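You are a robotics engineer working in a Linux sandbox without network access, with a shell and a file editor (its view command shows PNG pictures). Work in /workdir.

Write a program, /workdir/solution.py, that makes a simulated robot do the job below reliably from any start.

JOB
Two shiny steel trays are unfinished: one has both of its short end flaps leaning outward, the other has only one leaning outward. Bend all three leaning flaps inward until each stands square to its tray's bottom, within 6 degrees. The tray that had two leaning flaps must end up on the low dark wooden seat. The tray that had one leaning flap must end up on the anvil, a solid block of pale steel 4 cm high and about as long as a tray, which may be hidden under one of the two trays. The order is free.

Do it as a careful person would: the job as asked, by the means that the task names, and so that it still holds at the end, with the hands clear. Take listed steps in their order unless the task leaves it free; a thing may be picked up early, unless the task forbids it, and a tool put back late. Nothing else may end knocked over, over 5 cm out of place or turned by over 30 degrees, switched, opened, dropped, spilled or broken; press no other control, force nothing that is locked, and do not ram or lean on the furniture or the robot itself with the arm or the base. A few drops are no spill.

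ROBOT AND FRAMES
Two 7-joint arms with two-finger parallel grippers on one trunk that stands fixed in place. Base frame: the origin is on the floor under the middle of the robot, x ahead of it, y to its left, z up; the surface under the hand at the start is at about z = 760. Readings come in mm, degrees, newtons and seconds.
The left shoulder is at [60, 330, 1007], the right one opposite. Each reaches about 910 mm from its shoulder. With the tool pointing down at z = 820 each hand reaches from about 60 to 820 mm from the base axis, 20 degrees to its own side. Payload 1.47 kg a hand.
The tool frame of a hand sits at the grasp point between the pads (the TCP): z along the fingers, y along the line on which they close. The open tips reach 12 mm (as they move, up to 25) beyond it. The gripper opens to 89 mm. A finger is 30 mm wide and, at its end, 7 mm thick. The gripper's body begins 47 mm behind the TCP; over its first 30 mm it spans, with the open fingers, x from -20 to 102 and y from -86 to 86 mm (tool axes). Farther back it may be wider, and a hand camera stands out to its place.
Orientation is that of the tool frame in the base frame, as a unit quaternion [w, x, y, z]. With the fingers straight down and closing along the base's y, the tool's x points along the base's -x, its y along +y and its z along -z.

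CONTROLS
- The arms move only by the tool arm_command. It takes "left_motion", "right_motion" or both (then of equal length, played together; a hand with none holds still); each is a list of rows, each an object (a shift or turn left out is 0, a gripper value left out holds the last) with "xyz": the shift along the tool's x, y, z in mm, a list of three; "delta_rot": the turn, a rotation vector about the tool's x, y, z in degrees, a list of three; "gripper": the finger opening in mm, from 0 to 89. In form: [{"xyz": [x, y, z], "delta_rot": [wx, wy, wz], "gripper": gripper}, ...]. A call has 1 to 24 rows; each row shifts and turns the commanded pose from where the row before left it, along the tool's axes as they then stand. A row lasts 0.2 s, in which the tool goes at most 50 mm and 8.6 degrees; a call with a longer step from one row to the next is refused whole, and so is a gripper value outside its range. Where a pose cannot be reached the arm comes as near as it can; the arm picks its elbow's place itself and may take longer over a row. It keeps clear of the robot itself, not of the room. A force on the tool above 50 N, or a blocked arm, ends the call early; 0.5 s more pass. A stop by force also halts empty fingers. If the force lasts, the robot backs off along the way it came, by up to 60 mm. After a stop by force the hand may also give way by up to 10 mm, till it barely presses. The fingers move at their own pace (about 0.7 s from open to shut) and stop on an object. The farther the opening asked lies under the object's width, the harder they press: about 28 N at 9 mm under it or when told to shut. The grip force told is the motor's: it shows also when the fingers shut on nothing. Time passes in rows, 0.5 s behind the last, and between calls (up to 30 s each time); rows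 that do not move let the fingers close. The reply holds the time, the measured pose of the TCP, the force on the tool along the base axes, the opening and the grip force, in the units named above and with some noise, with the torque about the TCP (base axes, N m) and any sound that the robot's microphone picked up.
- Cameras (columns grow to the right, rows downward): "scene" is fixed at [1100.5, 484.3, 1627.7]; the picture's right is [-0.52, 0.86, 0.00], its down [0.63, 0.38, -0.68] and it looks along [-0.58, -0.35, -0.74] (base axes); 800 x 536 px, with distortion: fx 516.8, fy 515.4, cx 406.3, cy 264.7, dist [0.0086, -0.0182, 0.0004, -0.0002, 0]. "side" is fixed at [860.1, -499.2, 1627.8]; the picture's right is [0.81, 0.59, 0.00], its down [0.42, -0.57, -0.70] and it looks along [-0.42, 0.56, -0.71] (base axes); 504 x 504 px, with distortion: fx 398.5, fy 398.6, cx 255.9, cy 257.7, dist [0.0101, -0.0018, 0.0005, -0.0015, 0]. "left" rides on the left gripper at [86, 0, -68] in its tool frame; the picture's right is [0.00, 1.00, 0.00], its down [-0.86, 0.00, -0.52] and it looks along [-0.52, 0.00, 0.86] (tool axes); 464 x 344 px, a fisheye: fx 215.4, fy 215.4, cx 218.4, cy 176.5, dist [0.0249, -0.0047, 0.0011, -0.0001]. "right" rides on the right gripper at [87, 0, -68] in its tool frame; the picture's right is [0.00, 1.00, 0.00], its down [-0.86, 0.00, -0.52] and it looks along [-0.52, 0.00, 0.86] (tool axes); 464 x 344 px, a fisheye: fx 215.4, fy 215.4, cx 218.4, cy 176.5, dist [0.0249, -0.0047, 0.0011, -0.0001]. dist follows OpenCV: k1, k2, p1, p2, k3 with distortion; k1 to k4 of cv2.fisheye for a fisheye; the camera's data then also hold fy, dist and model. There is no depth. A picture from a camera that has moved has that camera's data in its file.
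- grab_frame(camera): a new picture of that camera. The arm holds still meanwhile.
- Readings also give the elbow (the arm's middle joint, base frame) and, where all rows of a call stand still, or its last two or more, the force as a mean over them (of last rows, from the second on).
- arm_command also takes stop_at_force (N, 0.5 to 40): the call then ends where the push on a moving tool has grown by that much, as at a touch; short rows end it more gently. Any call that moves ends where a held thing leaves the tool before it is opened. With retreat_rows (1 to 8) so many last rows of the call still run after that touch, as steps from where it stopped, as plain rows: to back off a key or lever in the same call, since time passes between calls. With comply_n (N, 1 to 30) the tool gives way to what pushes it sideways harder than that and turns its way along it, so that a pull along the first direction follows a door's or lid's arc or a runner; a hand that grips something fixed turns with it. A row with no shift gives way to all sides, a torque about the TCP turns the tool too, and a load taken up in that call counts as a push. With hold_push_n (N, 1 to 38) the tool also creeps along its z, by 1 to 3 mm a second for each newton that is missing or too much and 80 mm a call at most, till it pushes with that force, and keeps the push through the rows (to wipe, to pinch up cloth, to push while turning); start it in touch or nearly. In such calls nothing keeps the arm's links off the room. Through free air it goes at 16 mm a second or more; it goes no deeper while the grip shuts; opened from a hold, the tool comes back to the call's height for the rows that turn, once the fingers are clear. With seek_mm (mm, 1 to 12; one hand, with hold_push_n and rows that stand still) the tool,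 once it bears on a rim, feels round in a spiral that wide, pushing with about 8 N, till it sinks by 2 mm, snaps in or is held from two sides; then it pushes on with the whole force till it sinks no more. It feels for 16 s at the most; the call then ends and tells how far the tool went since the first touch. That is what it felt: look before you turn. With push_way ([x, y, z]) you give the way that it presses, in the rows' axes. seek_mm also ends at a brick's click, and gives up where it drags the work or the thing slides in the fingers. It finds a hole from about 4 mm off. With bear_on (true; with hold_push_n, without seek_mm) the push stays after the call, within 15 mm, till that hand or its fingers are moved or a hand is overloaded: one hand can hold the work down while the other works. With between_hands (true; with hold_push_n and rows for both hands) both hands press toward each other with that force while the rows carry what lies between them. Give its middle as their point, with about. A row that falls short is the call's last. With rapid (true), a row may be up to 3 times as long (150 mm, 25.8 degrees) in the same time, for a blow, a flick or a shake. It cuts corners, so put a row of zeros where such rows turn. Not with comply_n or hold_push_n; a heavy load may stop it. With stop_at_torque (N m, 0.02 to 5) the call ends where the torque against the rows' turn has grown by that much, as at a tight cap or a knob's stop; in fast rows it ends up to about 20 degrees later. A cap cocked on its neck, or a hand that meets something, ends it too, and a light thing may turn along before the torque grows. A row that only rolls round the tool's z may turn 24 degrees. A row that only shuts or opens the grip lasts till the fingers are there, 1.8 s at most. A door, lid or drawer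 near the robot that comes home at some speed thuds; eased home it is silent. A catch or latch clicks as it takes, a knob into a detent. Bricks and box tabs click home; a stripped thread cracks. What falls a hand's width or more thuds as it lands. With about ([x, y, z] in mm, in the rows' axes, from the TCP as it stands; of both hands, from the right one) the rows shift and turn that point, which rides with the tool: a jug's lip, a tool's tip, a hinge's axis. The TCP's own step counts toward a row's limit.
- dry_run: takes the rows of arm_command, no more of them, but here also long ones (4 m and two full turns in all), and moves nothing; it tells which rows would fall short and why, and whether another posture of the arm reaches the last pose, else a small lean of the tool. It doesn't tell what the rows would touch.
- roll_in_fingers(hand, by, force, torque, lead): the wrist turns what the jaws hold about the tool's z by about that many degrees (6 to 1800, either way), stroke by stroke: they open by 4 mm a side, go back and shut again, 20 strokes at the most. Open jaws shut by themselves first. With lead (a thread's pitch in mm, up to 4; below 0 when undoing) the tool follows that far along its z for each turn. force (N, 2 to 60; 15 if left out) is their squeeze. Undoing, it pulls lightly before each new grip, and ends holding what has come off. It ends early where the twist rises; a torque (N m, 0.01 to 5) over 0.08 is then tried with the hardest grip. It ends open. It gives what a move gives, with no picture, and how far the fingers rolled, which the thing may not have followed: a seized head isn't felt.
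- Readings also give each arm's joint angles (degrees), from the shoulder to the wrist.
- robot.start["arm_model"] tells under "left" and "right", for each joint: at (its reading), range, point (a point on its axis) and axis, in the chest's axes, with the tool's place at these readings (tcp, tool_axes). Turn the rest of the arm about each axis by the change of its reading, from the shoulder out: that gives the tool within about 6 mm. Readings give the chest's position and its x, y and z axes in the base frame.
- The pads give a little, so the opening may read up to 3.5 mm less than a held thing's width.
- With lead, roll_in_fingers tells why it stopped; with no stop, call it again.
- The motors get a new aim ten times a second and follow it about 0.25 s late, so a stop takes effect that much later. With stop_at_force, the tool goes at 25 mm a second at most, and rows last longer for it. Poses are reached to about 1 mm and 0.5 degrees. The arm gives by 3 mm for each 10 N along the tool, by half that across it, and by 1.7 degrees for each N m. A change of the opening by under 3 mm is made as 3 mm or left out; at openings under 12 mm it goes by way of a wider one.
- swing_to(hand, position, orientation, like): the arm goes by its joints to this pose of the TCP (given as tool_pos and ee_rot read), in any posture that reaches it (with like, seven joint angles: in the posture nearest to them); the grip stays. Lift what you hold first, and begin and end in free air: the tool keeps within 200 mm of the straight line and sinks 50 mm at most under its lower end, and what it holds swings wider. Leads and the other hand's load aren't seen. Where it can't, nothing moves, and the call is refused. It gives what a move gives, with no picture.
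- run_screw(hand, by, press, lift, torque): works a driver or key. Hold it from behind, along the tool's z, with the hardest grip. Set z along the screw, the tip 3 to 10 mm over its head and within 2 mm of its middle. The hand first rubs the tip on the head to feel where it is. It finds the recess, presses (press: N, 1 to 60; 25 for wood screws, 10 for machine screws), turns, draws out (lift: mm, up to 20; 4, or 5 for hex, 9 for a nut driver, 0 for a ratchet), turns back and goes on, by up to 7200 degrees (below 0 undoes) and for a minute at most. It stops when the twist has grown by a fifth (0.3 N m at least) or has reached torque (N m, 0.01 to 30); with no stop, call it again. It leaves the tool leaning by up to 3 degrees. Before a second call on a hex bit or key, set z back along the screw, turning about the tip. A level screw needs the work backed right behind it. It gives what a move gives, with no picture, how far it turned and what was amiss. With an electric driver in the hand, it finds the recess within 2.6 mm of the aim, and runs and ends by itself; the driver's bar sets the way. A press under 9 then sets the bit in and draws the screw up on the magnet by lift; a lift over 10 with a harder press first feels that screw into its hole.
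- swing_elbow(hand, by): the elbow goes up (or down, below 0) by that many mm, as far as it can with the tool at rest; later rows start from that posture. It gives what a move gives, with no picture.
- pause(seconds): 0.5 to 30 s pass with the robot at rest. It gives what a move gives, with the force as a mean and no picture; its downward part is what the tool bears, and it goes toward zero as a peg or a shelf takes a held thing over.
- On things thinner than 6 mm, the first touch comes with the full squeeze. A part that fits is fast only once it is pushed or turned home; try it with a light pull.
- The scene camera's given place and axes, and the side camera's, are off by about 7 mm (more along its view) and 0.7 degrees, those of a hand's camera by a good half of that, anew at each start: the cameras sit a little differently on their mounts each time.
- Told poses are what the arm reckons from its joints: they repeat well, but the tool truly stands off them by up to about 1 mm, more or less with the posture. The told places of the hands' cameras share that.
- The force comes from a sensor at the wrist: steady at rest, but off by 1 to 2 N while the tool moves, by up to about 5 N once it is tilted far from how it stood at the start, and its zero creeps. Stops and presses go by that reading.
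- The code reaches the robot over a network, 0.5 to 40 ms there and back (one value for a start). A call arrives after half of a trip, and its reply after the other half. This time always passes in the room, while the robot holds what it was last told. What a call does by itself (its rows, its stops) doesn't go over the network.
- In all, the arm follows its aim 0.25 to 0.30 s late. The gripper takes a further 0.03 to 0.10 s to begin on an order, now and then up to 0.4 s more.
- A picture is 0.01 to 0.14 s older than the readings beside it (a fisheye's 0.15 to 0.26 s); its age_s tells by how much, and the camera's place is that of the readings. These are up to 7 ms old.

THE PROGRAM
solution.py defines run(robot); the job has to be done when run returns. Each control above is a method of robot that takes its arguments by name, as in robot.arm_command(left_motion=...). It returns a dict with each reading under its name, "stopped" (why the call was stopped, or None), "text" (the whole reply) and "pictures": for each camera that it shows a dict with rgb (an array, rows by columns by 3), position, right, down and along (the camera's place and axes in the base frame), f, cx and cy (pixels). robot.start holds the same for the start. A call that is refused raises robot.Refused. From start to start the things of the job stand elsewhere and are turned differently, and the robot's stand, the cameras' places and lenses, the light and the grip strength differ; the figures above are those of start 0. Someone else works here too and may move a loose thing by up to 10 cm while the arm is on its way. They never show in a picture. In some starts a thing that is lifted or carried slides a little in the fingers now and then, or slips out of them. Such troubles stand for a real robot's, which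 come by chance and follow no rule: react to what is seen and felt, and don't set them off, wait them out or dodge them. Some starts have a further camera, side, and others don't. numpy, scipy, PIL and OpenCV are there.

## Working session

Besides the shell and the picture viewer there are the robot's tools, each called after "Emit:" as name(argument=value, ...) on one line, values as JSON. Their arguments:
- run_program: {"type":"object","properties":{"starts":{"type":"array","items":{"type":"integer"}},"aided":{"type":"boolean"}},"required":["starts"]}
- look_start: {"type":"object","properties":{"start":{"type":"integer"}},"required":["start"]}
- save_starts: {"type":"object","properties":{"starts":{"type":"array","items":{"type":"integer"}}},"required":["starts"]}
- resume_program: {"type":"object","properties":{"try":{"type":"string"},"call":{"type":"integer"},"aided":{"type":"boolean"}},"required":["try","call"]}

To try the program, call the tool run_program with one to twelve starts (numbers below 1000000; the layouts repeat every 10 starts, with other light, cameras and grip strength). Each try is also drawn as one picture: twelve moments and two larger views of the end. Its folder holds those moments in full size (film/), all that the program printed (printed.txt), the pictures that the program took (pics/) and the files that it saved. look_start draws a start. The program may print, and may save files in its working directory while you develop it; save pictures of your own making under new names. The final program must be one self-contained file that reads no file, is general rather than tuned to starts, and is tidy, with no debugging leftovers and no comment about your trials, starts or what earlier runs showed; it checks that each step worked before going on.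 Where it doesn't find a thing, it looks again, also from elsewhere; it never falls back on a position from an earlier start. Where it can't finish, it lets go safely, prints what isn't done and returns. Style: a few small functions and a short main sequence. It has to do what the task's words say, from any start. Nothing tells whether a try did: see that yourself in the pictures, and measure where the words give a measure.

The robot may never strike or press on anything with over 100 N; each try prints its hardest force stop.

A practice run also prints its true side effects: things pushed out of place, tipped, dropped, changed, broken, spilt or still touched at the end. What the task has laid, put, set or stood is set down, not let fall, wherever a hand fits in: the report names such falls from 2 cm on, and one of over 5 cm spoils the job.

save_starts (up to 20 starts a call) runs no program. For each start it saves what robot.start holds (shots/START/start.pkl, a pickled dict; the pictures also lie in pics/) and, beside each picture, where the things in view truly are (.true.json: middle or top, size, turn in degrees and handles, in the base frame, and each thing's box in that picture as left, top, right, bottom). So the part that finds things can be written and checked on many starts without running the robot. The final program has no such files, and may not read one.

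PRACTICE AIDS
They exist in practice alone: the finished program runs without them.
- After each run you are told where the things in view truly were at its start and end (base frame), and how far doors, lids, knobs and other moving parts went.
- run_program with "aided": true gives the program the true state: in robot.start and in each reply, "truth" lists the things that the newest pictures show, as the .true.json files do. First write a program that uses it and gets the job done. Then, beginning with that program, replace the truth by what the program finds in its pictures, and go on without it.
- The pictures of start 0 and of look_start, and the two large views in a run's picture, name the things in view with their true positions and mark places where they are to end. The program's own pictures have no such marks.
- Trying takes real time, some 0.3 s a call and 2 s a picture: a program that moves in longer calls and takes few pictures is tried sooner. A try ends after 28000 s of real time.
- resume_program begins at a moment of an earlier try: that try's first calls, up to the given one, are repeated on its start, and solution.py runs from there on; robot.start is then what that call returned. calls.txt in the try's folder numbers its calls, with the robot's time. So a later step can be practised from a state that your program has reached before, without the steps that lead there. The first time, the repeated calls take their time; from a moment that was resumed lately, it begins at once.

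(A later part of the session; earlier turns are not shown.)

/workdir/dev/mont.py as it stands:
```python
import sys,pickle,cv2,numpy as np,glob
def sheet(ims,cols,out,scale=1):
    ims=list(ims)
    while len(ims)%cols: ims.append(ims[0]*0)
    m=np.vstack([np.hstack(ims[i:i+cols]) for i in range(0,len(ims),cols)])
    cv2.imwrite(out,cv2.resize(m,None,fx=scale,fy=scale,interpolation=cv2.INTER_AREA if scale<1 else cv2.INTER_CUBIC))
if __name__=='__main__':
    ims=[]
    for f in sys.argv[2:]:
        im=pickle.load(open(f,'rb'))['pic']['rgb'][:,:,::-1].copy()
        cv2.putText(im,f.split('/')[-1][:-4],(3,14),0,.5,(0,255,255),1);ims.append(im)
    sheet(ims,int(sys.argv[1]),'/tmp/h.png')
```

View /tmp/h.png

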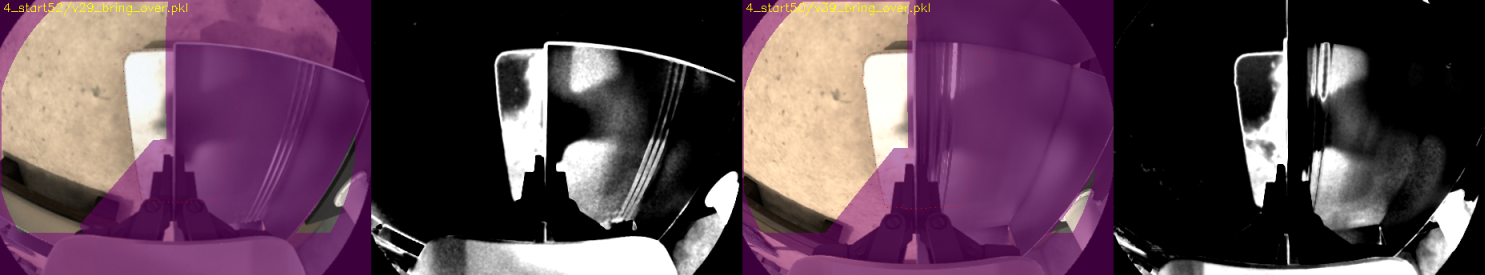

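```bash
cd /workdir && cat dev/build.sh && wc -l dev/p_*.py && cat dev/p_head.py dev/p_vis.py
```

```text
#!/bin/bash
# build.sh [extra files...]
cd /workdir/dev && cat p_head.py p_vis.py p_act.py "$@" > ../solution.py && python -m py_compile ../solution.py && wc -l ../solution.py; rm -rf ../__pycache__
  460 dev/p_act.py
  110 dev/p_head.py
  239 dev/p_vis.py
  809 total
"""Square the leaning end flaps of two steel trays and stand each tray in its place.

The hand cameras find trays, seat and anvil by colour and outline. Both hands squeeze a tray
from its ends to bend the flaps; one hand carries it by a long wall. Units: mm, degrees, N.
"""
from dataclasses import dataclass, replace
from itertools import cycle, product

import cv2
import numpy as np
from scipy.spatial.transform import Rotation

TWO, ONE = "tray with two leaning flaps", "tray with one leaning flap"
PLACE = {TWO: "seat", ONE: "anvil"}
WANTED = {TWO: ("tray", 2), ONE: ("tray", 1), "seat": ("seat", 0), "anvil": ("anvil", 0)}

BENCH_Z, ANVIL_Z, SEAT_Z = 760.0, 800.0, 818.0
LEVELS = {"tray": (BENCH_Z, ANVIL_Z, SEAT_Z), "anvil": (ANVIL_Z,), "seat": (SEAT_Z,)}
SIZE = {"tray": (180.0, 110.0), "anvil": (172.0, 96.0), "seat": (270.0, 132.0)}
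WALL = 47.0                                   # height of a tray's walls and flaps
PLANK = 20.0                                  # thickness of the seat's top
LEANING, SQUARE = 62.0, 90.0                  # flap angles
WORK_AREA = (230.0, 980.0, -450.0, 560.0)     # x from, x to, y from, y to
CLEAR = 0.7                                   # share of an outline that must show for a thing to count
GRASP = 30.0                                  # height of the TCP over a held tray's bottom
LIFT = 30.0                                   # clearance under a carried tray
PRESSED = 105.6                               # from a tray's middle to the TCP of a hand on a square flap

UP = np.array([0.0, 0.0, 1.0])
SIDE = {"left": 1, "right": -1}
SHOULDER = {hand: np.array([60.0, 330.0 * side, 1007.0]) for hand, side in SIDE.items()}
PARKED = {hand: np.array([380.0, 430.0 * side, 1080.0]) for hand, side in SIDE.items()}
CAMERA = np.array([86.0, 0.0, -68.0])         # a hand's camera in its tool frame
SURVEYS = (                                   # x, y, z and heading of each hand
    {"left": (600, 330, 1120, 80), "right": (480, -130, 1120, 0)},
    {"left": (480, 130, 1120, 0), "right": (560, -300, 1120, -60)},
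    {"left": (650, 200, 1100, -10), "right": (360, -200, 1140, 30)},
)


# ---------------------------------------------------------------- geometry

def way(angle):
    return np.array([np.cos(np.radians(angle)), np.sin(np.radians(angle)), 0.0])


def bearing(vector):
    return np.degrees(np.arctan2(vector[1], vector[0]))


def wrap(angle, period=360.0):
    return (angle + period / 2) % period - period / 2


def turn(axis, angle):
    return Rotation.from_rotvec(np.asarray(axis, float) * angle, degrees=True).as_matrix()


def axes(yaw, pitch=0.0, roll=0.0):
    return Rotation.from_euler("ZYX", [yaw, pitch, roll], degrees=True).as_matrix()


def apart(a, b):
    """Level distance between two points."""
    return np.hypot(a[0] - b[0], a[1] - b[1])


@dataclass
class Thing:
    """A tray (middle of its bottom), or the seat or the anvil (middle of its top)."""
    kind: str
    at: np.ndarray
    yaw: float
    tilt: tuple = (0.0, 0.0)
    flaps: tuple = (SQUARE, SQUARE)           # at the +x and the -x end
    support: float = 0.0                      # share of its outline that a picture confirmed

    @property
    def frame(self):
        return axes(self.yaw, *self.tilt)

    @property
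    def leaning(self):
        return sum(angle < (LEANING + SQUARE) / 2 for angle in self.flaps)

    @property
    def height(self):
        """The height of the surface that it lies flat on, if it does."""
        z = min(LEVELS[self.kind], key=lambda z: abs(z - self.at[2]))
        return z if abs(z - self.at[2]) < 14 and np.hypot(*self.tilt) < 5 else None

    def faces(self):
        """Corners of its faces, wound so that the normals point out of the coloured side."""
        x, y = np.array(SIZE[self.kind]) / 2
        base = np.array([[x, -y, 0], [x, y, 0], [-x, y, 0], [-x, -y, 0]])
        faces = [base]
        if self.kind != "anvil":
            height = WALL if self.kind == "tray" else -PLANK
            for i, angle in enumerate(np.radians([self.flaps[0], 90, self.flaps[1], 90])):
                rise = height * (way(90 * i) * np.cos(angle) + UP * np.sin(angle))
                inset = way(90 * i + 90) * (1.5 if i % 2 == 0 else 0)
                a, b = base[i] + inset, base[(i + 1) % 4] - inset
                faces.append([b, a, a + rise, b + rise])
        return np.array(faces) @ self.frame.T + self.at


def overlap(a, b):
    """Whether two things are too near to stand side by side."""
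    return apart(a.at, b.at) < 140


# ---------------------------------------------------------------- seeing

def ramp(values, low, high):
    return np.clip((values - low) / (high - low), 0, 1).astype(np.float32)


def sample(image, uv):
    flat = uv.reshape(-1, uv.shape[-2], 2).astype(np.float32)
    return cv2.remap(image, flat, None, cv2.INTER_LINEAR).reshape(uv.shape[:-1])


def along_edges(faces, count):
    """Evenly spaced points on each edge of each face: (faces, 4 * count, 3)."""
    share = ((np.arange(count) + 0.5) / count)[:, None]
    start, end = faces[:, :, None], np.roll(faces, -1, axis=1)[:, :, None]
    return (start + share * (end - start)).reshape(len(faces), -1, 3)


def bench_tint(blueness):
    """The warmest of the common colours."""
    counts, edges = np.histogram(blueness, np.arange(-0.8, 0.3, 0.01))
    counts = np.convolve(counts, np.hanning(9), "same")
    peaks = (counts >= 0.3 * counts.max()) & (counts >= np.roll(counts, -1))
    return float(edges[np.argmax(peaks)]) + 0.005


class View:
    """A hand camera's picture, with a map for each kind of thing of how much a pixel is like it."""

    def __init__(self, picture, tool, opening, tint=None):
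        self.camera = picture
        self.position = np.asarray(picture["position"], float)
        self.frame = np.array([picture["right"], picture["down"], picture["along"]], float)
        rgb = cv2.GaussianBlur(picture["rgb"].astype(np.float32), (0, 0), 0.8) + 4
        self.free = self.unblocked(rgb.shape[:2], tool, opening)
        blue, light = np.log(rgb[..., 2] / rgb[..., 0]), rgb.mean(axis=2)
        bright = (self.free > 0) & (light > 90) & (light < 240)
        self.tint = bench_tint(blue[bright]) if tint is None else tint
        blue -= self.tint
        bench = bright & (abs(blue) < 0.05)
        light /= np.percentile(light[bench], 60) if bench.any() else 160.0
        self.light = np.log(light)
        self.like = {
            "tray": ramp(blue, 0.06, 0.26) * ramp(light, 0.2, 0.3),
            "anvil": ramp(blue, 0.03, 0.14) * ramp(blue, 0.32, 0.24) * ramp(light, 0.4, 0.55),
            "seat": ramp(light, 0.68, 0.45) * ramp(blue, 0.3, 0.2) * ramp(blue, -0.35, -0.2),
        }

    def project(self, points):
        c = self.camera
        local = (points - self.position) @ self.frame.T
        radius = np.hypot(local[..., 0], local[..., 1]) + 1e-9
        angle = np.arctan2(radius, local[..., 2])
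        bent = angle * np.polyval([*c["dist"][::-1], 1], np.minimum(angle, 1.5) ** 2)
        return local[..., :2] * (bent / radius)[..., None] * [c["f"], c["fy"]] + [c["cx"], c["cy"]]

    def fill(self, image, points, value):
        cv2.fillPoly(image, [np.round(points * 16).astype(np.int32)], value, cv2.LINE_AA, 4)

    def unblocked(self, shape, tool, opening):
        """1 where the picture shows the room, 0 on the lens's rim and on the gripper."""
        c, (position, frame) = self.camera, tool
        free = np.zeros(shape, np.uint8)
        cv2.circle(free, (round(c["cx"]), round(c["cy"])), round(1.06 * c["f"]), 255, -1)
        free[round(c["cy"] + 0.54 * c["f"]):] = 0
        tip = 29 - 10 * (opening / 89) ** 2
        for side in (-1, 1):
            corners = [(x, side * (opening / 2 + y), z) for x in (-20, 20)
                       for y, z in ((-3, tip), (13, tip), (24, -10), (40, -45), (-6, -45))]
            uv = self.project(np.array(corners) @ frame.T + position).astype(np.float32)
            self.fill(free, cv2.convexHull(uv), 0)
        return cv2.erode(free, np.ones((5, 5), np.uint8), borderValue=0).astype(np.float32) / 255

    def silhouette(self, thing):
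        """Where the thing's colour should show; a tray's outside mirrors the bench instead."""
        faces = thing.faces()
        normals = np.cross(faces[:, 1] - faces[:, 0], faces[:, 2] - faces[:, 1])
        coloured = (np.sum(normals * (self.position - faces[:, 0]), axis=1) > 0) | (thing.kind != "tray")
        share = np.linspace(0, 1, 10, endpoint=False)[:, None]
        image = np.zeros(self.free.shape, np.uint8)
        for i in np.argsort(~coloured):
            border = [a + share * (b - a) for a, b in zip(faces[i], np.roll(faces[i], -1, axis=0))]
            self.fill(image, self.project(np.vstack(border)), 255 * int(coloured[i]))
        return image.astype(np.float32) / 255

    def ignore(self, tray):
        hidden = np.zeros(self.free.shape, np.uint8)
        outline = self.project(along_edges(tray.faces(), 16).reshape(-1, 3))
        self.fill(hidden, cv2.convexHull(outline.astype(np.float32)), 1)
        self.free = self.free * (1 - cv2.dilate(hidden, np.ones((11, 11))))


def search(views, kind, z, area=WORK_AREA, count=3, cell=5.0):
    """The best places for a thing of this kind at height z: [(score, middle, yaw)]."""
    rim, overhang = (WALL, 11) if kind == "tray" else (0, 0)
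    xs, ys = np.arange(area[0], area[1], cell), np.arange(area[2], area[3], cell)
    grid = np.stack([*np.meshgrid(xs, ys, indexing="ij"), np.full((len(xs), len(ys)), z)], axis=-1)
    total, weight = 0.0, 1e-2
    for view in views:
        uv = view.project(grid + rim * UP)
        trust = sample(view.free, uv) * (300 / np.linalg.norm(grid + rim * UP - view.position, axis=-1)) ** 3
        total, weight = total + trust * (2 * sample(view.like[kind], uv) - 1), weight + trust
    plan = (total / weight).astype(np.float32)
    half = np.array(SIZE[kind]) / 2 + [overhang, 0]
    span = np.arange(-33, 34) * cell
    offsets = np.stack(np.meshgrid(span, span, indexing="ij"), axis=-1)
    yaws, scores = np.arange(0, 180, 5), []
    for yaw in yaws:
        outside = np.max(abs(offsets @ axes(yaw)[:2, :2]) - half, axis=-1)
        inner, ring = outside < 0, (outside >= 0) & (outside < 18)
        border = inner & (outside > -18)
        kernel = (inner / inner.sum() + border / border.sum()) / 4 - ring / ring.sum() / 2
        scores.append(cv2.filter2D(plan, -1, kernel, borderType=cv2.BORDER_CONSTANT))
    best, turned, found = np.max(scores, axis=0), np.argmax(scores, axis=0), []
    for _ in range(count):
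        cell_at = np.unravel_index(best.argmax(), best.shape)
        found.append((float(best[cell_at]), grid[cell_at], float(yaws[turned[cell_at]])))
        best[np.linalg.norm(grid - grid[cell_at], axis=-1) < 100] = -1
    return found


def match_outline(view, thing, reach):
    """Looks across the thing's outline for the colour edge in the picture.

    Gives the indices of the outline's points, and for each its normal, the offset to the edge
    found, how clear that is, and the length of outline it stands for (all in pixels).
    """
    faces = thing.faces()
    points = along_edges(faces, 16).reshape(-1, 3)
    sides = np.repeat((np.roll(faces, -1, axis=1) - faces).reshape(-1, 3), 16, axis=0)
    uv = view.project(points)
    tangent = view.project(points + sides / 16) - uv
    spacing = np.linalg.norm(tangent, axis=1) + 1e-6
    normal = tangent[:, ::-1] * [1, -1] / spacing[:, None]
    expected = view.silhouette(thing)
    drop = sample(expected, uv - 2 * normal) - sample(expected, uv + 2 * normal)
    normal[drop < 0] *= -1
    free = np.minimum(sample(view.free, uv - 3 * normal), sample(view.free, uv + 3 * normal))
    used = np.flatnonzero((abs(drop) > 0.6) & (free > 0.99))
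    if len(used) < 12:
        return None
    steps = np.arange(-reach - 1.5, reach + 1.6, 0.25)
    rays = uv[used, None] + steps[:, None] * normal[used, None]
    colour, light, free = (sample(image, rays) for image in (view.like[thing.kind], view.light, view.free))
    edge = colour[:, :-12] - colour[:, 12:]
    if thing.kind == "tray":                  # from steel to steel only the brightness changes
        edge += 0.25 * colour[:, :-12] * colour[:, 12:] * np.tanh(3 * abs(light[:, :-12] - light[:, 12:]))
    edge = cv2.blur(edge * free[:, :-12] * free[:, 12:], (5, 1))
    pick = np.argmax(edge * (1 - 0.3 * (steps[6:-6] / reach) ** 2), axis=1)
    strength = ramp(edge[np.arange(len(used)), pick], 0.1, 0.5)
    return used, normal[used], steps[6:-6][pick], strength, np.minimum(spacing[used], 16)


def fit(view, guess, slack=(50, 50, 15, 20, 3, 3, 12, 12)):
    """Moves the guess till its outline lies on the picture's edges.

    slack tells how far x, y, z, yaw, the two tilts and the two flaps may differ from the guess.
    """
    def posed(q):
        return replace(guess, at=q[:3], yaw=q[3], tilt=tuple(q[4:6]), flaps=tuple(q[6:]))

    def outline(q):
        return view.project(along_edges(posed(q).faces(), 16).reshape(-1, 3))

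    slack = np.array(slack, float)
    if guess.kind != "tray":
        slack[[2, 4, 5, 6, 7]] = 3, 0.01, 0.01, 0.01, 0.01
    first = q = np.array([*guess.at, guess.yaw, *guess.tilt, *guess.flaps], float)
    for reach in (16, 12, 8, 5, 3, 3):
        match = match_outline(view, posed(q), reach)
        if match is None:
            return replace(guess, support=0.0)
        used, normal, offset, strength, spacing = match
        now = outline(q)
        slopes = np.array([np.sum((outline(q + 0.1 * e) - now)[used] * normal, axis=1) / 0.1
                           for e in np.eye(8)]).T
        step = np.zeros(8)
        for _ in range(6):
            miss = offset - slopes @ step
            weighted = slopes.T * (strength * spacing / 40 / (1 + (3 * miss / reach) ** 2))
            step = np.linalg.solve(weighted @ slopes + np.diag(slack ** -2),
                                   weighted @ offset + (first - q) / slack ** 2)
        step[6:] = np.clip(q[6:] + step[6:], 40, 97) - q[6:]
        q = q + step
    confirmed = np.average(strength * ramp(abs(offset - slopes @ step), 2.5, 1.0), weights=spacing)
    inside = view.silhouette(posed(q)) * view.free
    filled = np.sum(inside * view.like[guess.kind]) / (np.sum(inside) + 1)
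    return replace(posed(q), support=float(confirmed * min(1.0, filled / 0.85)))


def crease_contrast(view, tray):
    """How clearly the brightness changes where the tray's bottom should meet its flaps (0 to 1)."""
    spots = [[(end * 90 + step, y, 0) for step in range(-5, 6)] for end in (1, -1) for y in range(-40, 41, 8)]
    uv = view.project(np.array(spots) @ tray.frame.T + tray.at)
    light = sample(view.light, uv).reshape(2, -1, 11)
    seen = sample(view.free * view.silhouette(tray), uv).min(axis=1).reshape(2, -1, 1)
    bend = np.sum(seen * abs(np.diff(light, 2, axis=2)), axis=(1, 2)) / (seen.sum(axis=(1, 2)) + 1)
    return np.tanh(bend / 0.15).mean()


def merit(view, thing):
    """Ranks rival fits: beside the outline, a tray's creases, size and open corners count."""
    if thing.kind != "tray":
        return thing.support
    inside = cv2.erode(view.silhouette(thing), np.ones((3, 3))) * view.free
    covered = np.sum(inside * view.like["tray"]) + 1
    gaps = np.sum(inside * (view.like["tray"] < 0.4)) / covered
    return thing.support + 0.15 * crease_contrast(view, thing) - 10 * gaps + 0.5 * np.log(covered)


def propped_up(tray):
    """The ways in which a fallen tray, its rim over the same spot, may lie with one side raised."""
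    for tilt in ((0, 28), (0, -28), (18, 0), (-18, 0)):
        tilted = replace(tray, tilt=tilt)
        shift = -WALL * tilted.frame[:, 2]
        shift[2] = BENCH_Z - tilted.faces()[..., 2].min()
        yield replace(tilted, at=tray.at + shift)


def things_near(view, expected, radius=140.0):
    """The things like the expected one that the picture shows within radius of it, nearest first."""
    kind, near, margin = expected.kind, expected.at, radius + 160
    area = (near[0] - margin, near[0] + margin, near[1] - margin, near[1] + margin)
    guesses = [expected]
    for z in LEVELS[kind]:
        for score, middle, yaw in search([view], kind, z, area, count=2):
            if score > 0.33 and apart(middle, near) < radius:
                for flaps in product((LEANING, SQUARE) if kind == "tray" else (SQUARE,), repeat=2):
                    overhang = WALL * np.diff(np.cos(np.radians(flaps)))[0] / 2
                    guesses.append(Thing(kind, middle + overhang * way(yaw), yaw, flaps=flaps))
    fits, found = [fit(view, guess) for guess in guesses], []
    if kind == "tray" and not any(thing.support > 0.9 and thing.height for thing in fits):
        tilted = [tray for guess in guesses if guess.height == BENCH_Z for tray in propped_up(guess)]
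        fits += [fit(view, guess, (50, 50, 8, 20, 12, 12, 2, 2)) for guess in tilted]
    for thing in sorted(fits, key=lambda thing: -merit(view, thing)):
        if thing.support > CLEAR and all(apart(thing.at, other.at) > 80 for other in found):
            found.append(thing)
    return sorted(found, key=lambda thing: apart(thing.at, near))
```

```bash
cd /workdir && cat dev/p_act.py
```

```text
# ---------------------------------------------------------------- moving

class Setback(Exception):
    """A step did not work out, but may be tried again."""


def down(heading, pitch=0.0):
    """Tool axes with the fingers down and the camera toward the heading."""
    return axes(heading, -pitch, 180)


def shifted(pose, shift):
    return pose[0] + shift, pose[1]


def twist(hand, position, frame):
    """How far the wrist is turned from its middle; it turns about 170 either way."""
    return wrap(bearing(frame[:, 0]) - bearing(position - SHOULDER[hand]))


def overreach(hand, position, frame):
    """By how much a pose lies beyond the arm's easy reach."""
    wrist = position - 247 * frame[:, 2] - SHOULDER[hand]
    ahead = wrist @ frame[:, 2]
    return max(0.0, np.hypot(ahead, np.sqrt(wrist @ wrist - ahead ** 2) - 76) - 622)


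def within_reach(hand, pose):
    """The pose, drawn back toward the shoulder if it lies beyond the arm's easy reach."""
    return shifted(pose, 1.5 * overreach(hand, *pose) * way(bearing(SHOULDER[hand] - pose[0])))


def turn_between(hand, start, end):
    """The turn about the vertical that keeps the wrist in its range, and the turn left over."""
    first, last = (twist(hand, *pose) + bearing(pose[0] - SHOULDER[hand]) for pose in (start, end))
    rest = (axes(last - first) @ start[1]).T @ end[1]
    return last - first, Rotation.from_matrix(rest).as_rotvec(degrees=True)


def rows_needed(hand, start, end, step):
    spin, rest = turn_between(hand, start, end)
    angle = abs(spin) + np.linalg.norm(rest)
    return int(max(np.linalg.norm(end[0] - start[0]) / step, angle / min(8, step / 4))) + 1


def rows_between(hand, start, end, count):
    spin, rest = turn_between(hand, start, end)
    frames = [axes(spin * share) @ start[1] @ turn(rest, share) for share in np.linspace(0, 1, count + 1)]
    return [{"xyz": (a.T @ (end[0] - start[0]) / count).tolist(),
             "delta_rot": Rotation.from_matrix(a.T @ b).as_rotvec(degrees=True).tolist()}
            for a, b in zip(frames, frames[1:])]


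class Cell:
    """The robot with its newest readings, and what it has found out so far."""

    def __init__(self, robot):
        self.robot, self.readings = robot, robot.start
        self.tint = dict.fromkeys(SIDE)
        self.mount_error = {hand: np.zeros(3) for hand in SIDE}
        self.slants = cycle((0, 20, -20))     # each look differs from the last, in case of glare
        self.known = {}                       # each thing as last seen, by its name
        self.doubted = []                     # things that seemed to have gone from where they were
        self.tried = []                       # points at which the fingers have gone for a wall
        self.bench_places = []                # where trays stood on the bench at first

    def pose(self, hand):
        frame = Rotation.from_quat(np.roll(self.readings[hand + "_ee_rot"], -1)).as_matrix()
        return np.array(self.readings[hand + "_tool_pos"], float), frame

    def holds(self, hand):
        return 0.35 < self.readings[hand + "_gripper_width"] < 6

    def look(self, hand):
        self.readings = self.robot.pause(seconds=0.6)     # pictures lag behind the arm
        picture = dict(self.robot.grab_frame(camera=hand)["pictures"][hand])
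        picture["position"] = picture["position"] - self.pose(hand)[1] @ self.mount_error[hand]
        view = View(picture, self.pose(hand), self.readings[hand + "_gripper_width"], self.tint[hand])
        self.tint[hand] = view.tint
        return view

    def steer(self, poses, step=30, opening=None, rest=0, **options):
        """Takes each hand straight toward its pose. Gives the reason if the robot stopped early."""
        count = max(rows_needed(hand, self.pose(hand), pose, step) for hand, pose in poses.items())
        grip = {} if opening is None else {"gripper": opening}
        rows = {hand: [row | grip for row in rows_between(hand, self.pose(hand), pose, count)] + [{}] * rest
                for hand, pose in poses.items()}
        for first in range(0, count + rest, 24):
            motions = {hand + "_motion": rows[hand][first:first + 24] for hand in rows}
            self.readings = self.robot.arm_command(**motions, **options)
            if self.readings["stopped"]:
                return self.readings["stopped"]
        return None

    def go(self, poses, exact=True, **options):
        """Steers through free air, and makes sure that the hands arrive."""
        for tolerance in (2.5, 17) if exact else (np.inf,):
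            stopped = self.steer(poses, **options)
            if stopped:
                raise Setback(f"a move was cut short ({stopped})")
            if all(np.linalg.norm(self.pose(hand)[0] - pose[0]) < tolerance for hand, pose in poses.items()):
                return
        raise Setback("a hand can't get to its place")

    def shift(self, shifts, **options):
        self.steer({hand: shifted(self.pose(hand), shift) for hand, shift in shifts.items()}, **options)

    def grip(self, hand, opening):
        self.readings = self.robot.arm_command(**{hand + "_motion": [{"gripper": opening}, {}, {}]})

    def park(self, *hands):
        poses = {hand: (PARKED[hand], down(0)) for hand in hands if apart(self.pose(hand)[0], PARKED[hand]) > 20}
        if poses:
            self.go(poses, exact=False, opening=89)


def unfold(cell):
    """Brings both arms into a posture from which the whole bench is in reach."""
    for hand in ("right", "left"):
        azimuth = -SIDE[hand] * float(bearing(PARKED[hand] - SHOULDER[hand]))
        try:
            cell.readings = cell.robot.swing_to(hand=hand, position=PARKED[hand].tolist(), orientation=[0, 1, 0, 0],
                                                like=[azimuth, 0, 0, 105, 0, 80, azimuth])
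        except cell.robot.Refused:
            cell.park(hand)


def set_down(cell, hand):
    """Lowers a held tray till it stands, and lets go of it."""
    if cell.holds(hand):
        cell.shift({hand: (BENCH_Z + GRASP - 8 - cell.pose(hand)[0][2]) * UP}, step=4, stop_at_force=5)
        cell.grip(hand, 45)


def withdraw(cell):
    """Lifts both hands, empty, clear of the work."""
    for hand in SIDE:
        set_down(cell, hand)
        if cell.pose(hand)[0][2] < 920:
            cell.shift({hand: (930 - cell.pose(hand)[0][2]) * UP}, step=20)
            cell.steer({hand: within_reach(hand, cell.pose(hand))})


# ---------------------------------------------------------------- finding

def look_at(cell, thing, hand=None, slant=None):
    """A view from above, with the thing's length about across the picture."""
    hand = hand or ("left" if thing.at[1] > 0 else "right")
    cell.park(*(other for other in SIDE if other != hand))
    target = np.array([*thing.at[:2], max(thing.at[2] + WALL * (thing.kind == "tray"), BENCH_Z + WALL)])
    azimuth = bearing(target - SHOULDER[hand])
    heading = azimuth + wrap(thing.yaw + 90 - azimuth, 180) + (slant or next(cell.slants))
    for lean in range(0, 35, 5):
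        frame = turn(way(azimuth - 90), lean) @ down(heading)
        position = target - frame @ (280 * np.array([-0.22, 0, 0.975]) + CAMERA)
        if not overreach(hand, position, frame):
            break
    cell.go({hand: within_reach(hand, (position, frame))}, exact=False, opening=89)
    return cell.look(hand)


def likely_places(cell, kind, last_seen):
    """Where the thing was last seen, then what looks like it from one survey after the other."""
    if last_seen:
        yield from (last_seen, last_seen)
    for survey in SURVEYS:
        cell.park(*SIDE)
        cell.go({hand: (np.array(pose[:3], float), down(pose[3])) for hand, pose in survey.items()}, exact=False)
        views, tried = [cell.look(hand) for hand in SIDE], []
        places = [place for z in LEVELS[kind] for place in search(views, kind, z)]
        for score, middle, yaw in sorted(places, key=lambda place: -place[0]):
            if score > 0.45 and all(apart(middle, other) > 80 for other in tried):
                tried.append(middle)
                yield Thing(kind, middle, yaw)


def is_it(cell, name, thing):
    """Tells the trays apart by their leaning flaps, and by where they were last seen."""
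    last_seen, untouched = cell.known.get(name), thing.leaning == WANTED[name][1]
    if thing.kind != "tray" or not last_seen:
        return untouched and thing.height is not None
    distance = apart(thing.at, last_seen.at)
    return distance < 45 or (distance < 220 and (untouched or thing.leaning == last_seen.leaning))


def spot(cell, name, place):
    """The named thing, if a look at this place shows it."""
    view = look_at(cell, place)
    if place.kind != "tray":
        view.ignore(cell.known[TWO])
        view.ignore(cell.known[ONE])
    thing = next((thing for thing in things_near(view, place) if is_it(cell, name, thing)), None)
    if thing and thing.height:
        return replace(thing, at=np.array([*thing.at[:2], thing.height]), tilt=(0.0, 0.0))
    return thing


def find(cell, name):
    """Finds the named thing and measures it in a view that is centred on it."""
    for place in likely_places(cell, WANTED[name][0], cell.known.get(name)):
        thing = spot(cell, name, place)
        if thing and (apart(thing.at, place.at) > 35 or abs(wrap(thing.yaw - place.yaw, 180)) > 20):
            thing = spot(cell, name, thing)
        if thing:
            cell.known[name] = thing
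            return thing
    raise Setback(f"the {name} isn't to be seen")


def find_place(cell, place):
    """Finds the seat or the anvil. While a tray lies on it and hides it, the last sight counts."""
    raised = [cell.known[name] for name in PLACE if cell.known[name].height != BENCH_Z]
    for tray in raised:
        if tray.height == ANVIL_Z:
            cell.known.setdefault("anvil", Thing("anvil", tray.at, tray.yaw))
    last_seen = cell.known.get(place)
    if not last_seen or not any(overlap(tray, last_seen) for tray in raised):
        return find(cell, place)
    cell.known[place] = spot(cell, place, last_seen) or last_seen
    return cell.known[place]


def calibrate(cell, hand, name):
    """Finds how far a camera sits off its stated place, from views of a tray at two headings."""
    for _ in range(3):
        tray, equations, sights = cell.known[name], [], []
        floor = BENCH_Z if tray.at[2] < (BENCH_Z + ANVIL_Z) / 2 else ANVIL_Z
        for slant in (-60, 60):
            sights.append(fit(look_at(cell, tray, hand, slant), tray, (30, 30, 15, 10, 1, 1, 2, 2)))
            equations.append(np.c_[cell.pose(hand)[1], np.eye(3)[:, :2]])
        seen = np.concatenate([sight.at - floor * UP for sight in sights])
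        error = np.linalg.lstsq(np.vstack(equations), seen, rcond=None)[0][:3]
        if min(sight.support for sight in sights) > CLEAR and np.linalg.norm(error) < 18:
            cell.mount_error[hand] += error
            return
        find(cell, name)


def has_moved(cell, view, thing):
    """Whether the view misses a thing; a thing that was missed and then found in its place stays."""
    seen = fit(view, thing, (20, 20, 4, 5, 1, 1, 2, 2))
    in_place = seen.support > CLEAR and apart(seen.at, thing.at) < 14 and abs(seen.yaw - thing.yaw) < 6
    if in_place or any(other.kind == thing.kind and apart(other.at, thing.at) < 6 for other in cell.doubted):
        return False
    cell.doubted.append(thing)
    return True


# ---------------------------------------------------------------- bending

def press_inward(cell, middle, outward):
    """Closes the hands in on each other, step by step, till they are a square tray's length apart."""
    for _ in range(14):
        excess = {hand: (cell.pose(hand)[0] - middle) @ out - PRESSED for hand, out in outward.items()}
        push = max(cell.readings[hand + "_force"] @ out for hand, out in outward.items())
        if sum(excess.values()) < 0 or push > 40:
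            return
        give = 0.6 * max(0, 18 - push)        # the arms yield this much before a flap does
        cell.shift({hand: -out * (min(excess[hand] + 1, 7) + give) for hand, out in outward.items()}, step=4, rest=3)


def squeeze(cell, name):
    """Presses both end flaps upright between the flat sides of the two hands' fingers."""
    tray = cell.known[name]
    outward = {hand: side * way(tray.yaw % 180) for hand, side in SIDE.items()}

    def beside_ends(height):
        return {hand: (tray.at + 146 * out + height * UP, down(bearing(out))) for hand, out in outward.items()}

    cell.go(beside_ends(150), opening=89)
    if has_moved(cell, cell.look("left"), tray):
        raise Setback("the tray isn't where it was")
    cell.go(beside_ends(35), step=10, opening=55, stop_at_force=8)
    press_inward(cell, tray.at, outward)
    cell.known[name] = replace(tray, flaps=(SQUARE, SQUARE))
    cell.shift({hand: 45 * out for hand, out in outward.items()}, step=8)
    cell.go(beside_ends(150), exact=False)


# ---------------------------------------------------------------- carrying

def hold_on(tray, wall, heading, pitch):
    """The tool's pose on the middle of a long wall."""
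    return tray.at + tray.frame @ [0, wall * SIZE["tray"][1] / 2, GRASP], tray.frame @ down(heading, pitch)


def carried(tray, grasp, pose):
    """Where a tray that was taken at the grasp is with the tool at this pose."""
    turned = pose[1] @ grasp[1].T
    yaw, *tilt = Rotation.from_matrix(turned @ tray.frame).as_euler("ZYX", degrees=True)
    return replace(tray, at=pose[0] + turned @ (tray.at - grasp[0]), yaw=yaw, tilt=tuple(tilt))


def crowding(view, tray, grasp):
    """The share of the gripper's footprint under which the picture shows other steel."""
    body = [(x, y, -47) for x in range(-20, 121, 20) for y in range(-90, 91, 30)]
    fingers = [(x, y, 15) for x in (-20, 0, 20) for y in (-45, -30, 30, 45)] * 4
    uv = view.project(np.array(body + fingers) @ grasp[1].T + grasp[0])
    return sample(view.free * view.like["tray"] * (1 - view.silhouette(tray)), uv).mean()


def peek_pose(cell, hand, release, goal):
    """The pose from which the goal shows beside the held tray, if there is reach and room for it."""
    aside = way(bearing(goal.at - release[0])) * (95 - SIZE[goal.kind][1] / 2)
    pose, other = shifted(release, aside + LIFT * UP), cell.known[TWO]
    hemmed_in = goal.kind == "anvil" and other.height == SEAT_Z and apart(other.at, goal.at + aside) < 235
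    return None if goal.kind == "tray" or hemmed_in or overreach(hand, *pose) > 12 else pose


def strain(hand, pose):
    """How hard a pose is on the arm's reach and on its wrist."""
    return overreach(hand, *pose) ** 2 / 15 + max(0, abs(twist(hand, *pose)) - 110)


def plan_carry(cell, hand, tray, goal):
    """Chooses the poses for taking and for leaving the tray; it is left askew only for want of reach."""
    view, plans = look_at(cell, tray, hand), []
    for wall, heading, pitch in product((1, -1), (0, 180), (0, -8, 8, 16, 24)):
        grasp = hold_on(tray, wall, heading, pitch)
        taking = strain(hand, shifted(grasp, 60 * UP)) + 100 * crowding(view, tray, grasp) + 0.5 * abs(pitch)
        taking += 40 * sum(apart(grasp[0], point) < 25 for point in cell.tried)
        taking -= grasp[0][2]                 # a tilted tray is taken by its higher wall
        for reverse, skew in product((0, 180), (0, -30, 30)):
            release = hold_on(Thing("tray", goal.at, goal.yaw + reverse + skew), wall, heading, pitch)
            leaving = strain(hand, shifted(release, LIFT * UP)) + 0.1 * abs(turn_between(hand, grasp, release)[0])
            leaving += 1.5 * abs(skew) + (0 if peek_pose(cell, hand, release, goal) else 15)
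            plans.append((taking + leaving, grasp, release))
    return min(plans, key=lambda plan: plan[0])[1:]


def pick(cell, hand, tray, grasp):
    """Comes down over the wall, with a look before and after, and pinches it."""
    cell.go({hand: within_reach(hand, shifted(grasp, 110 * UP))}, opening=45)
    if has_moved(cell, cell.look(hand), tray):
        raise Setback("the tray isn't where it was")
    cell.tried.append(grasp[0])
    for gap in (50, 0):
        cell.go({hand: shifted(grasp, -gap * grasp[1][:, 2])}, step=10, stop_at_force=6)
    if has_moved(cell, cell.look(hand), tray):
        raise Setback("the tray's wall isn't between the fingers")
    cell.grip(hand, 0)
    if not cell.holds(hand):
        cell.grip(hand, 45)
        raise Setback("the fingers missed the tray's wall")


def travel_height(cell, tray, goal):
    """The height at which the tray's bottom clears all known things on its way."""
    path = np.linspace(tray.at, goal.at, 12)
    passed = [thing for thing in cell.known.values()
              if thing is not tray and min(apart(thing.at, point) for point in path) < 200]
    return max(tray.at[2], goal.at[2], *(thing.faces()[..., 2].max() for thing in passed)) + LIFT


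def bring_over(cell, hand, tray, grasp, release, goal):
    """Carries the tray low over the goal; back over where it stood if the goal has gone."""
    height, peek = travel_height(cell, tray, goal), peek_pose(cell, hand, release, goal)
    lifted = shifted(grasp, (height - tray.faces()[..., 2].min()) * UP)
    cell.go({hand: lifted}, step=15)
    if peek:
        cell.go({hand: shifted(peek, (height - goal.at[2] - LIFT) * UP)}, step=24)
        view = cell.look(hand)
        view.ignore(carried(tray, grasp, cell.pose(hand)))
        if has_moved(cell, view, goal):
            cell.go({hand: lifted}, step=24)
            raise Setback(f"the {goal.kind} isn't where it was")
    cell.go({hand: shifted(release, (height - goal.at[2]) * UP)}, step=24)


def carry(cell, name, goal):
    """Takes the tray by a long wall and stands it at the goal."""
    tray = cell.known[name]
    hand = "left" if tray.at[1] + goal.at[1] > 0 else "right"
    grasp, release = plan_carry(cell, hand, tray, goal)
    pick(cell, hand, tray, grasp)
    try:
        bring_over(cell, hand, tray, grasp, release, goal)
    finally:
        set_down(cell, hand)
        cell.known[name] = carried(tray, grasp, cell.pose(hand))
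    withdraw(cell)


def set_aside(cell, name):
    """Takes a tray out of the way: to where one stood on the bench, or else to the seat."""
    find(cell, name)
    free = [place for place in cell.bench_places if not any(overlap(cell.known[tray], place) for tray in PLACE)]
    carry(cell, name, free[0] if free else find_place(cell, "seat"))


# ---------------------------------------------------------------- the job

def is_square(tray):
    """Judged strictly before the tray goes to the seat, against whose dark wood its outline blurs."""
    return sum(abs(angle - SQUARE) for angle in tray.flaps) < (14 if tray.height == SEAT_Z else 5)


def stands_on(tray, goal):
    return tray.height == goal.at[2] and apart(tray.at, goal.at) < 20


def advance(cell, name):
    """Looks at a tray and does what it needs next. True if it needs nothing more."""
    tray, other = find(cell, name), ONE if name == TWO else TWO
    goal = find_place(cell, PLACE[name] if is_square(tray) else "anvil")
    if stands_on(tray, goal):
        if is_square(tray):
            return True
        squeeze(cell, name)
    elif overlap(cell.known[other], goal):
        set_aside(cell, other)
    else:
        carry(cell, name, goal)
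    return False


def prepare(cell):
    """Finds both trays, and trues each camera on the tray on its side."""
    unfold(cell)
    trays = {name: find(cell, name) for name in PLACE}
    for hand, name in zip(SIDE, sorted(trays, key=lambda name: -trays[name].at[1])):
        calibrate(cell, hand, name)
    cell.bench_places = [tray for tray in trays.values() if tray.height == BENCH_Z]
    return True


def stand_clear(cell):
    cell.park(*SIDE)
    return True


def persist(cell, step, *args):
    """Repeats a step till it needs nothing more. False if that never comes."""
    setbacks = 0
    for _ in range(20):
        try:
            if step(cell, *args):
                return True
        except (Setback, cell.robot.Refused) as why:
            print(f"Setback: {why}.")
            withdraw(cell)
            setbacks += 1
            if setbacks > 8:
                break
    return False


def run(robot):
    cell, done = Cell(robot), dict.fromkeys(PLACE, False)
    if persist(cell, prepare):
        for name in (TWO, ONE, TWO, ONE):     # the second round makes sure that all still holds
            done[name] = persist(cell, advance, name)
    persist(cell, stand_clear)
    for name, place in PLACE.items():
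        if done[name]:
            print(f"Done: the {name} is square and stands on the {place}.")
        else:
            print(f"Not done: the {name} isn't known to be square and on the {place}.")
```

```bash
cd /workdir && cat dev/data.py && cat dev/harness.py && ls runs | tail -30 && ls runs/014_start52 | head -80 && ls shots | head -50
```

```text
import pickle,glob,numpy as np,cv2,time,sys
exec(open('/workdir/dev/p_head.py').read()+open('/workdir/dev/p_vis.py').read())
np.set_printoptions(precision=1,suppress=True,linewidth=200)
from mont import sheet
def tool(last,h):
    w,x,y,z=last[h+'_ee_rot'];return np.array(last[h+'_tool_pos'],float),Rotation.from_quat([x,y,z,w]).as_matrix()
import os
TINT={}
def load(f):
    v=pickle.load(open(f,'rb'));h=v['cam'];d=os.path.dirname(f)
    if (d,h) not in TINT:
        for g in sorted(glob.glob(d+'/v*.pkl')):
            w=pickle.load(open(g,'rb'))
            if w['cam']==h:TINT[d,h]=View(w['pic'],tool(w['last'],h),w['last'][h+'_gripper_width']).tint;break
    V=View(v['pic'],tool(v['last'],h),v['last'][h+'_gripper_width'],TINT[d,h]);V.rgb=v['pic']['rgb']
    t=v.get('truth');t=t['things'] if isinstance(t,dict) else t
    return V,t
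def true(t,name):
    for a in t:
        if a['name']==name:
            c=np.array(a.get('centre',a.get('top')))
            if 'seat' in name:return Thing('seat',c+UP*29,a['yaw'])
            if 'anvil' in name:return Thing('anvil',c,a['yaw'])
            fl=[]
            for s in(1,-1):
                m=[e['now'] for e in t if e['name']=='end flap' and np.linalg.norm(np.array(e['pivot'])-c-s*90*way(a['yaw']))<8]
                fl.append(m[0] if m else 90)
            return Thing('tray',c,a['yaw'],flaps=tuple(fl))
def draw(V,things,txt=''):
    im=V.rgb[:,:,::-1].copy();im[V.free<.5]=im[V.free<.5]//2+np.array([60,0,60],np.uint8)
    for th in things:
        if th is None:continue
        for p in V.project(along_edges(th.faces(),16).reshape(-1,3)):
            if abs(p).max()<2000:cv2.circle(im,(round(p[0]),round(p[1])),0,(0,0,255),-1)
    cv2.putText(im,txt,(3,14),0,.5,(0,255,255),1);return im
def err(th,T):
    if th is None:return None
    fl=th.flaps if abs(wrap(th.yaw-T.yaw))<90 else th.flaps[::-1]
    return np.r_[th.at-T.at,wrap(th.yaw-T.yaw,180),th.tilt,np.array(fl)-T.flaps,th.support*100]
NA,NB,NS='half-closed steel tray','unclosed steel tray','low wooden seat'


# ================= dev harness (not part of the final program)
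import pickle, builtins, traceback
np.set_printoptions(precision=1,suppress=True,linewidth=200)
_log=open('log.txt','w')
def log(*a): builtins.print(*a,file=_log,flush=True)
def print(*a): log('PRINT',*a); builtins.print(*a)
_n=[0];_tag=['']
def _things(t): return [] if not t else t['things'] if isinstance(t,dict) else t
def _look(self,hand):
    self.readings=self.robot.pause(seconds=0.6)
    tool=self.pose(hand);x=self.robot.grab_frame(camera=hand);picture=dict(x['pictures'][hand])
    picture["position"]=picture["position"]-tool[1]@self.mount_error[hand]
    view=View(picture,tool,self.readings[hand+"_gripper_width"],self.tint[hand]);self.tint[hand]=view.tint
    import sys
    f=sys._getframe(1);tag=f.f_code.co_name
    if tag in('look_at',):tag=f.f_back.f_code.co_name
    if tag=='spot':tag='spot_'+f.f_back.f_locals['place'].kind
    _n[0]+=1
    pickle.dump(dict(pic=picture,truth=x.get('truth'),last={k:v for k,v in self.readings.items() if k not in('pictures','truth','arm_model')},cam=hand,known=[vars(v) for v in self.known.values()]),open(f'v{_n[0]:02d}_{tag}.pkl','wb'))
    t=_things(x.get('truth'))
    log(f'look {_n[0]} {tag} {hand} t={self.readings["time_s"]}',[a['now'] for a in t if a['name']=='end flap'],[(a['name'][0],a.get('centre',a.get('top')),a['yaw'],a.get('tilt')) for a in t if a['name'] in('half-closed steel tray','unclosed steel tray','low wooden seat','anvil block')])
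    return view
Cell.look=_look
def _fmt(t): return f'{t.kind} {t.at} yaw {t.yaw:.1f} tilt {np.array(t.tilt)} flaps {np.array(t.flaps)} sup {t.support:.2f}'
def _wrap(name,after):
    f=globals()[name]
    def g(*a,**k):
        r=f(*a,**k);after(r,*a,**k);return r
    globals()[name]=g
_wrap('things_near',lambda r,*a,**k:log('   near',[_fmt(t) for t in r]))
_wrap('calibrate',lambda r,c,h,n:log('   calibrated',h,c.mount_error[h]))
_wrap('plan_carry',lambda r,c,h,t,g:log('   plan',h,r[0][0],round(twist(h,*r[0])),r[1][0],round(twist(h,*r[1])),'pitch',np.degrees(np.arcsin(r[0][1][2,0])).round(),'roll',np.degrees(np.arcsin(r[0][1][2,1])).round(),'over',round(overreach(h,*shifted(r[1],30*UP))),'peek',bool(peek_pose(c,h,r[1],g))))
def _hm(r,cell,view,thing):
    s=fit(view,thing,(20,20,4,5,1,1,2,2));log('   confirm',thing.kind,s.at-thing.at,round(s.yaw-thing.yaw,1),round(s.support,2),'MOVED' if r else '')
_wrap('has_moved',_hm)
_steer=Cell.steer
def _st(self,poses,**k):
    r=_steer(self,poses,**k);x=self.readings
    extra=[l for l in x['text'].split('\n') if not l.startswith(('left_','right_','time','chest')) and 'allow a turn' not in l and 'changed by as much' not in l]
    miss=max(np.linalg.norm(self.pose(h)[0]-p[0]) for h,p in poses.items())
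    if extra or r or miss>2.5 or k.get('rest'):log('      steer',k,f'miss {miss:.1f}',*[f"{h[0]} {x[h+'_tool_pos']} F {x[h+'_force']} w {x[h+'_gripper_width']}" for h in poses],'STOP' if r else '',extra)
    return r
Cell.steer=_st
_grip=Cell.grip
def _gr(self,h,o):
    _grip(self,h,o);x=self.readings;log('      grip',h,o,x[h+'_gripper_width'],x[h+'_finger_force'],x[h+'_force'])
Cell.grip=_gr
009_start33
009_start34
009_start35
009_start36
009_start37
009_start38
009_start39
010_start40
010_start41
010_start44
010_start48
011_start40
011_start41
011_start43
011_start44
011_start46
011_start48
012_start42
012_start45
012_start47
012_start48
012_start49
013_start56
013_start57
013_start58
014_start50
014_start52
014_start54
014_start58
014_start59
calls.txt
film
film.png
log.txt
pics
printed.txt
solution.py
v01_likely_places.pkl
v02_likely_places.pkl
v03_spot_tray.pkl
v04_spot_tray.pkl
v05_likely_places.pkl
v06_likely_places.pkl
v07_spot_tray.pkl
v08_likely_places.pkl
v09_likely_places.pkl
v10_spot_tray.pkl
v11_calibrate.pkl
v12_calibrate.pkl
v13_calibrate.pkl
v14_calibrate.pkl
v15_spot_tray.pkl
v16_spot_tray.pkl
v17_spot_anvil.pkl
v18_likely_places.pkl
v19_likely_places.pkl
v20_spot_seat.pkl
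v21_plan_carry.pkl
v22_pick.pkl
v23_pick.pkl
v24_bring_over.pkl
v25_spot_tray.pkl
v26_plan_carry.pkl
v27_pick.pkl
v28_pick.pkl
v29_bring_over.pkl
0
1
10
11
12
13
14
15
16
17
18
19
2
3
4
5
6
7
8
9
```

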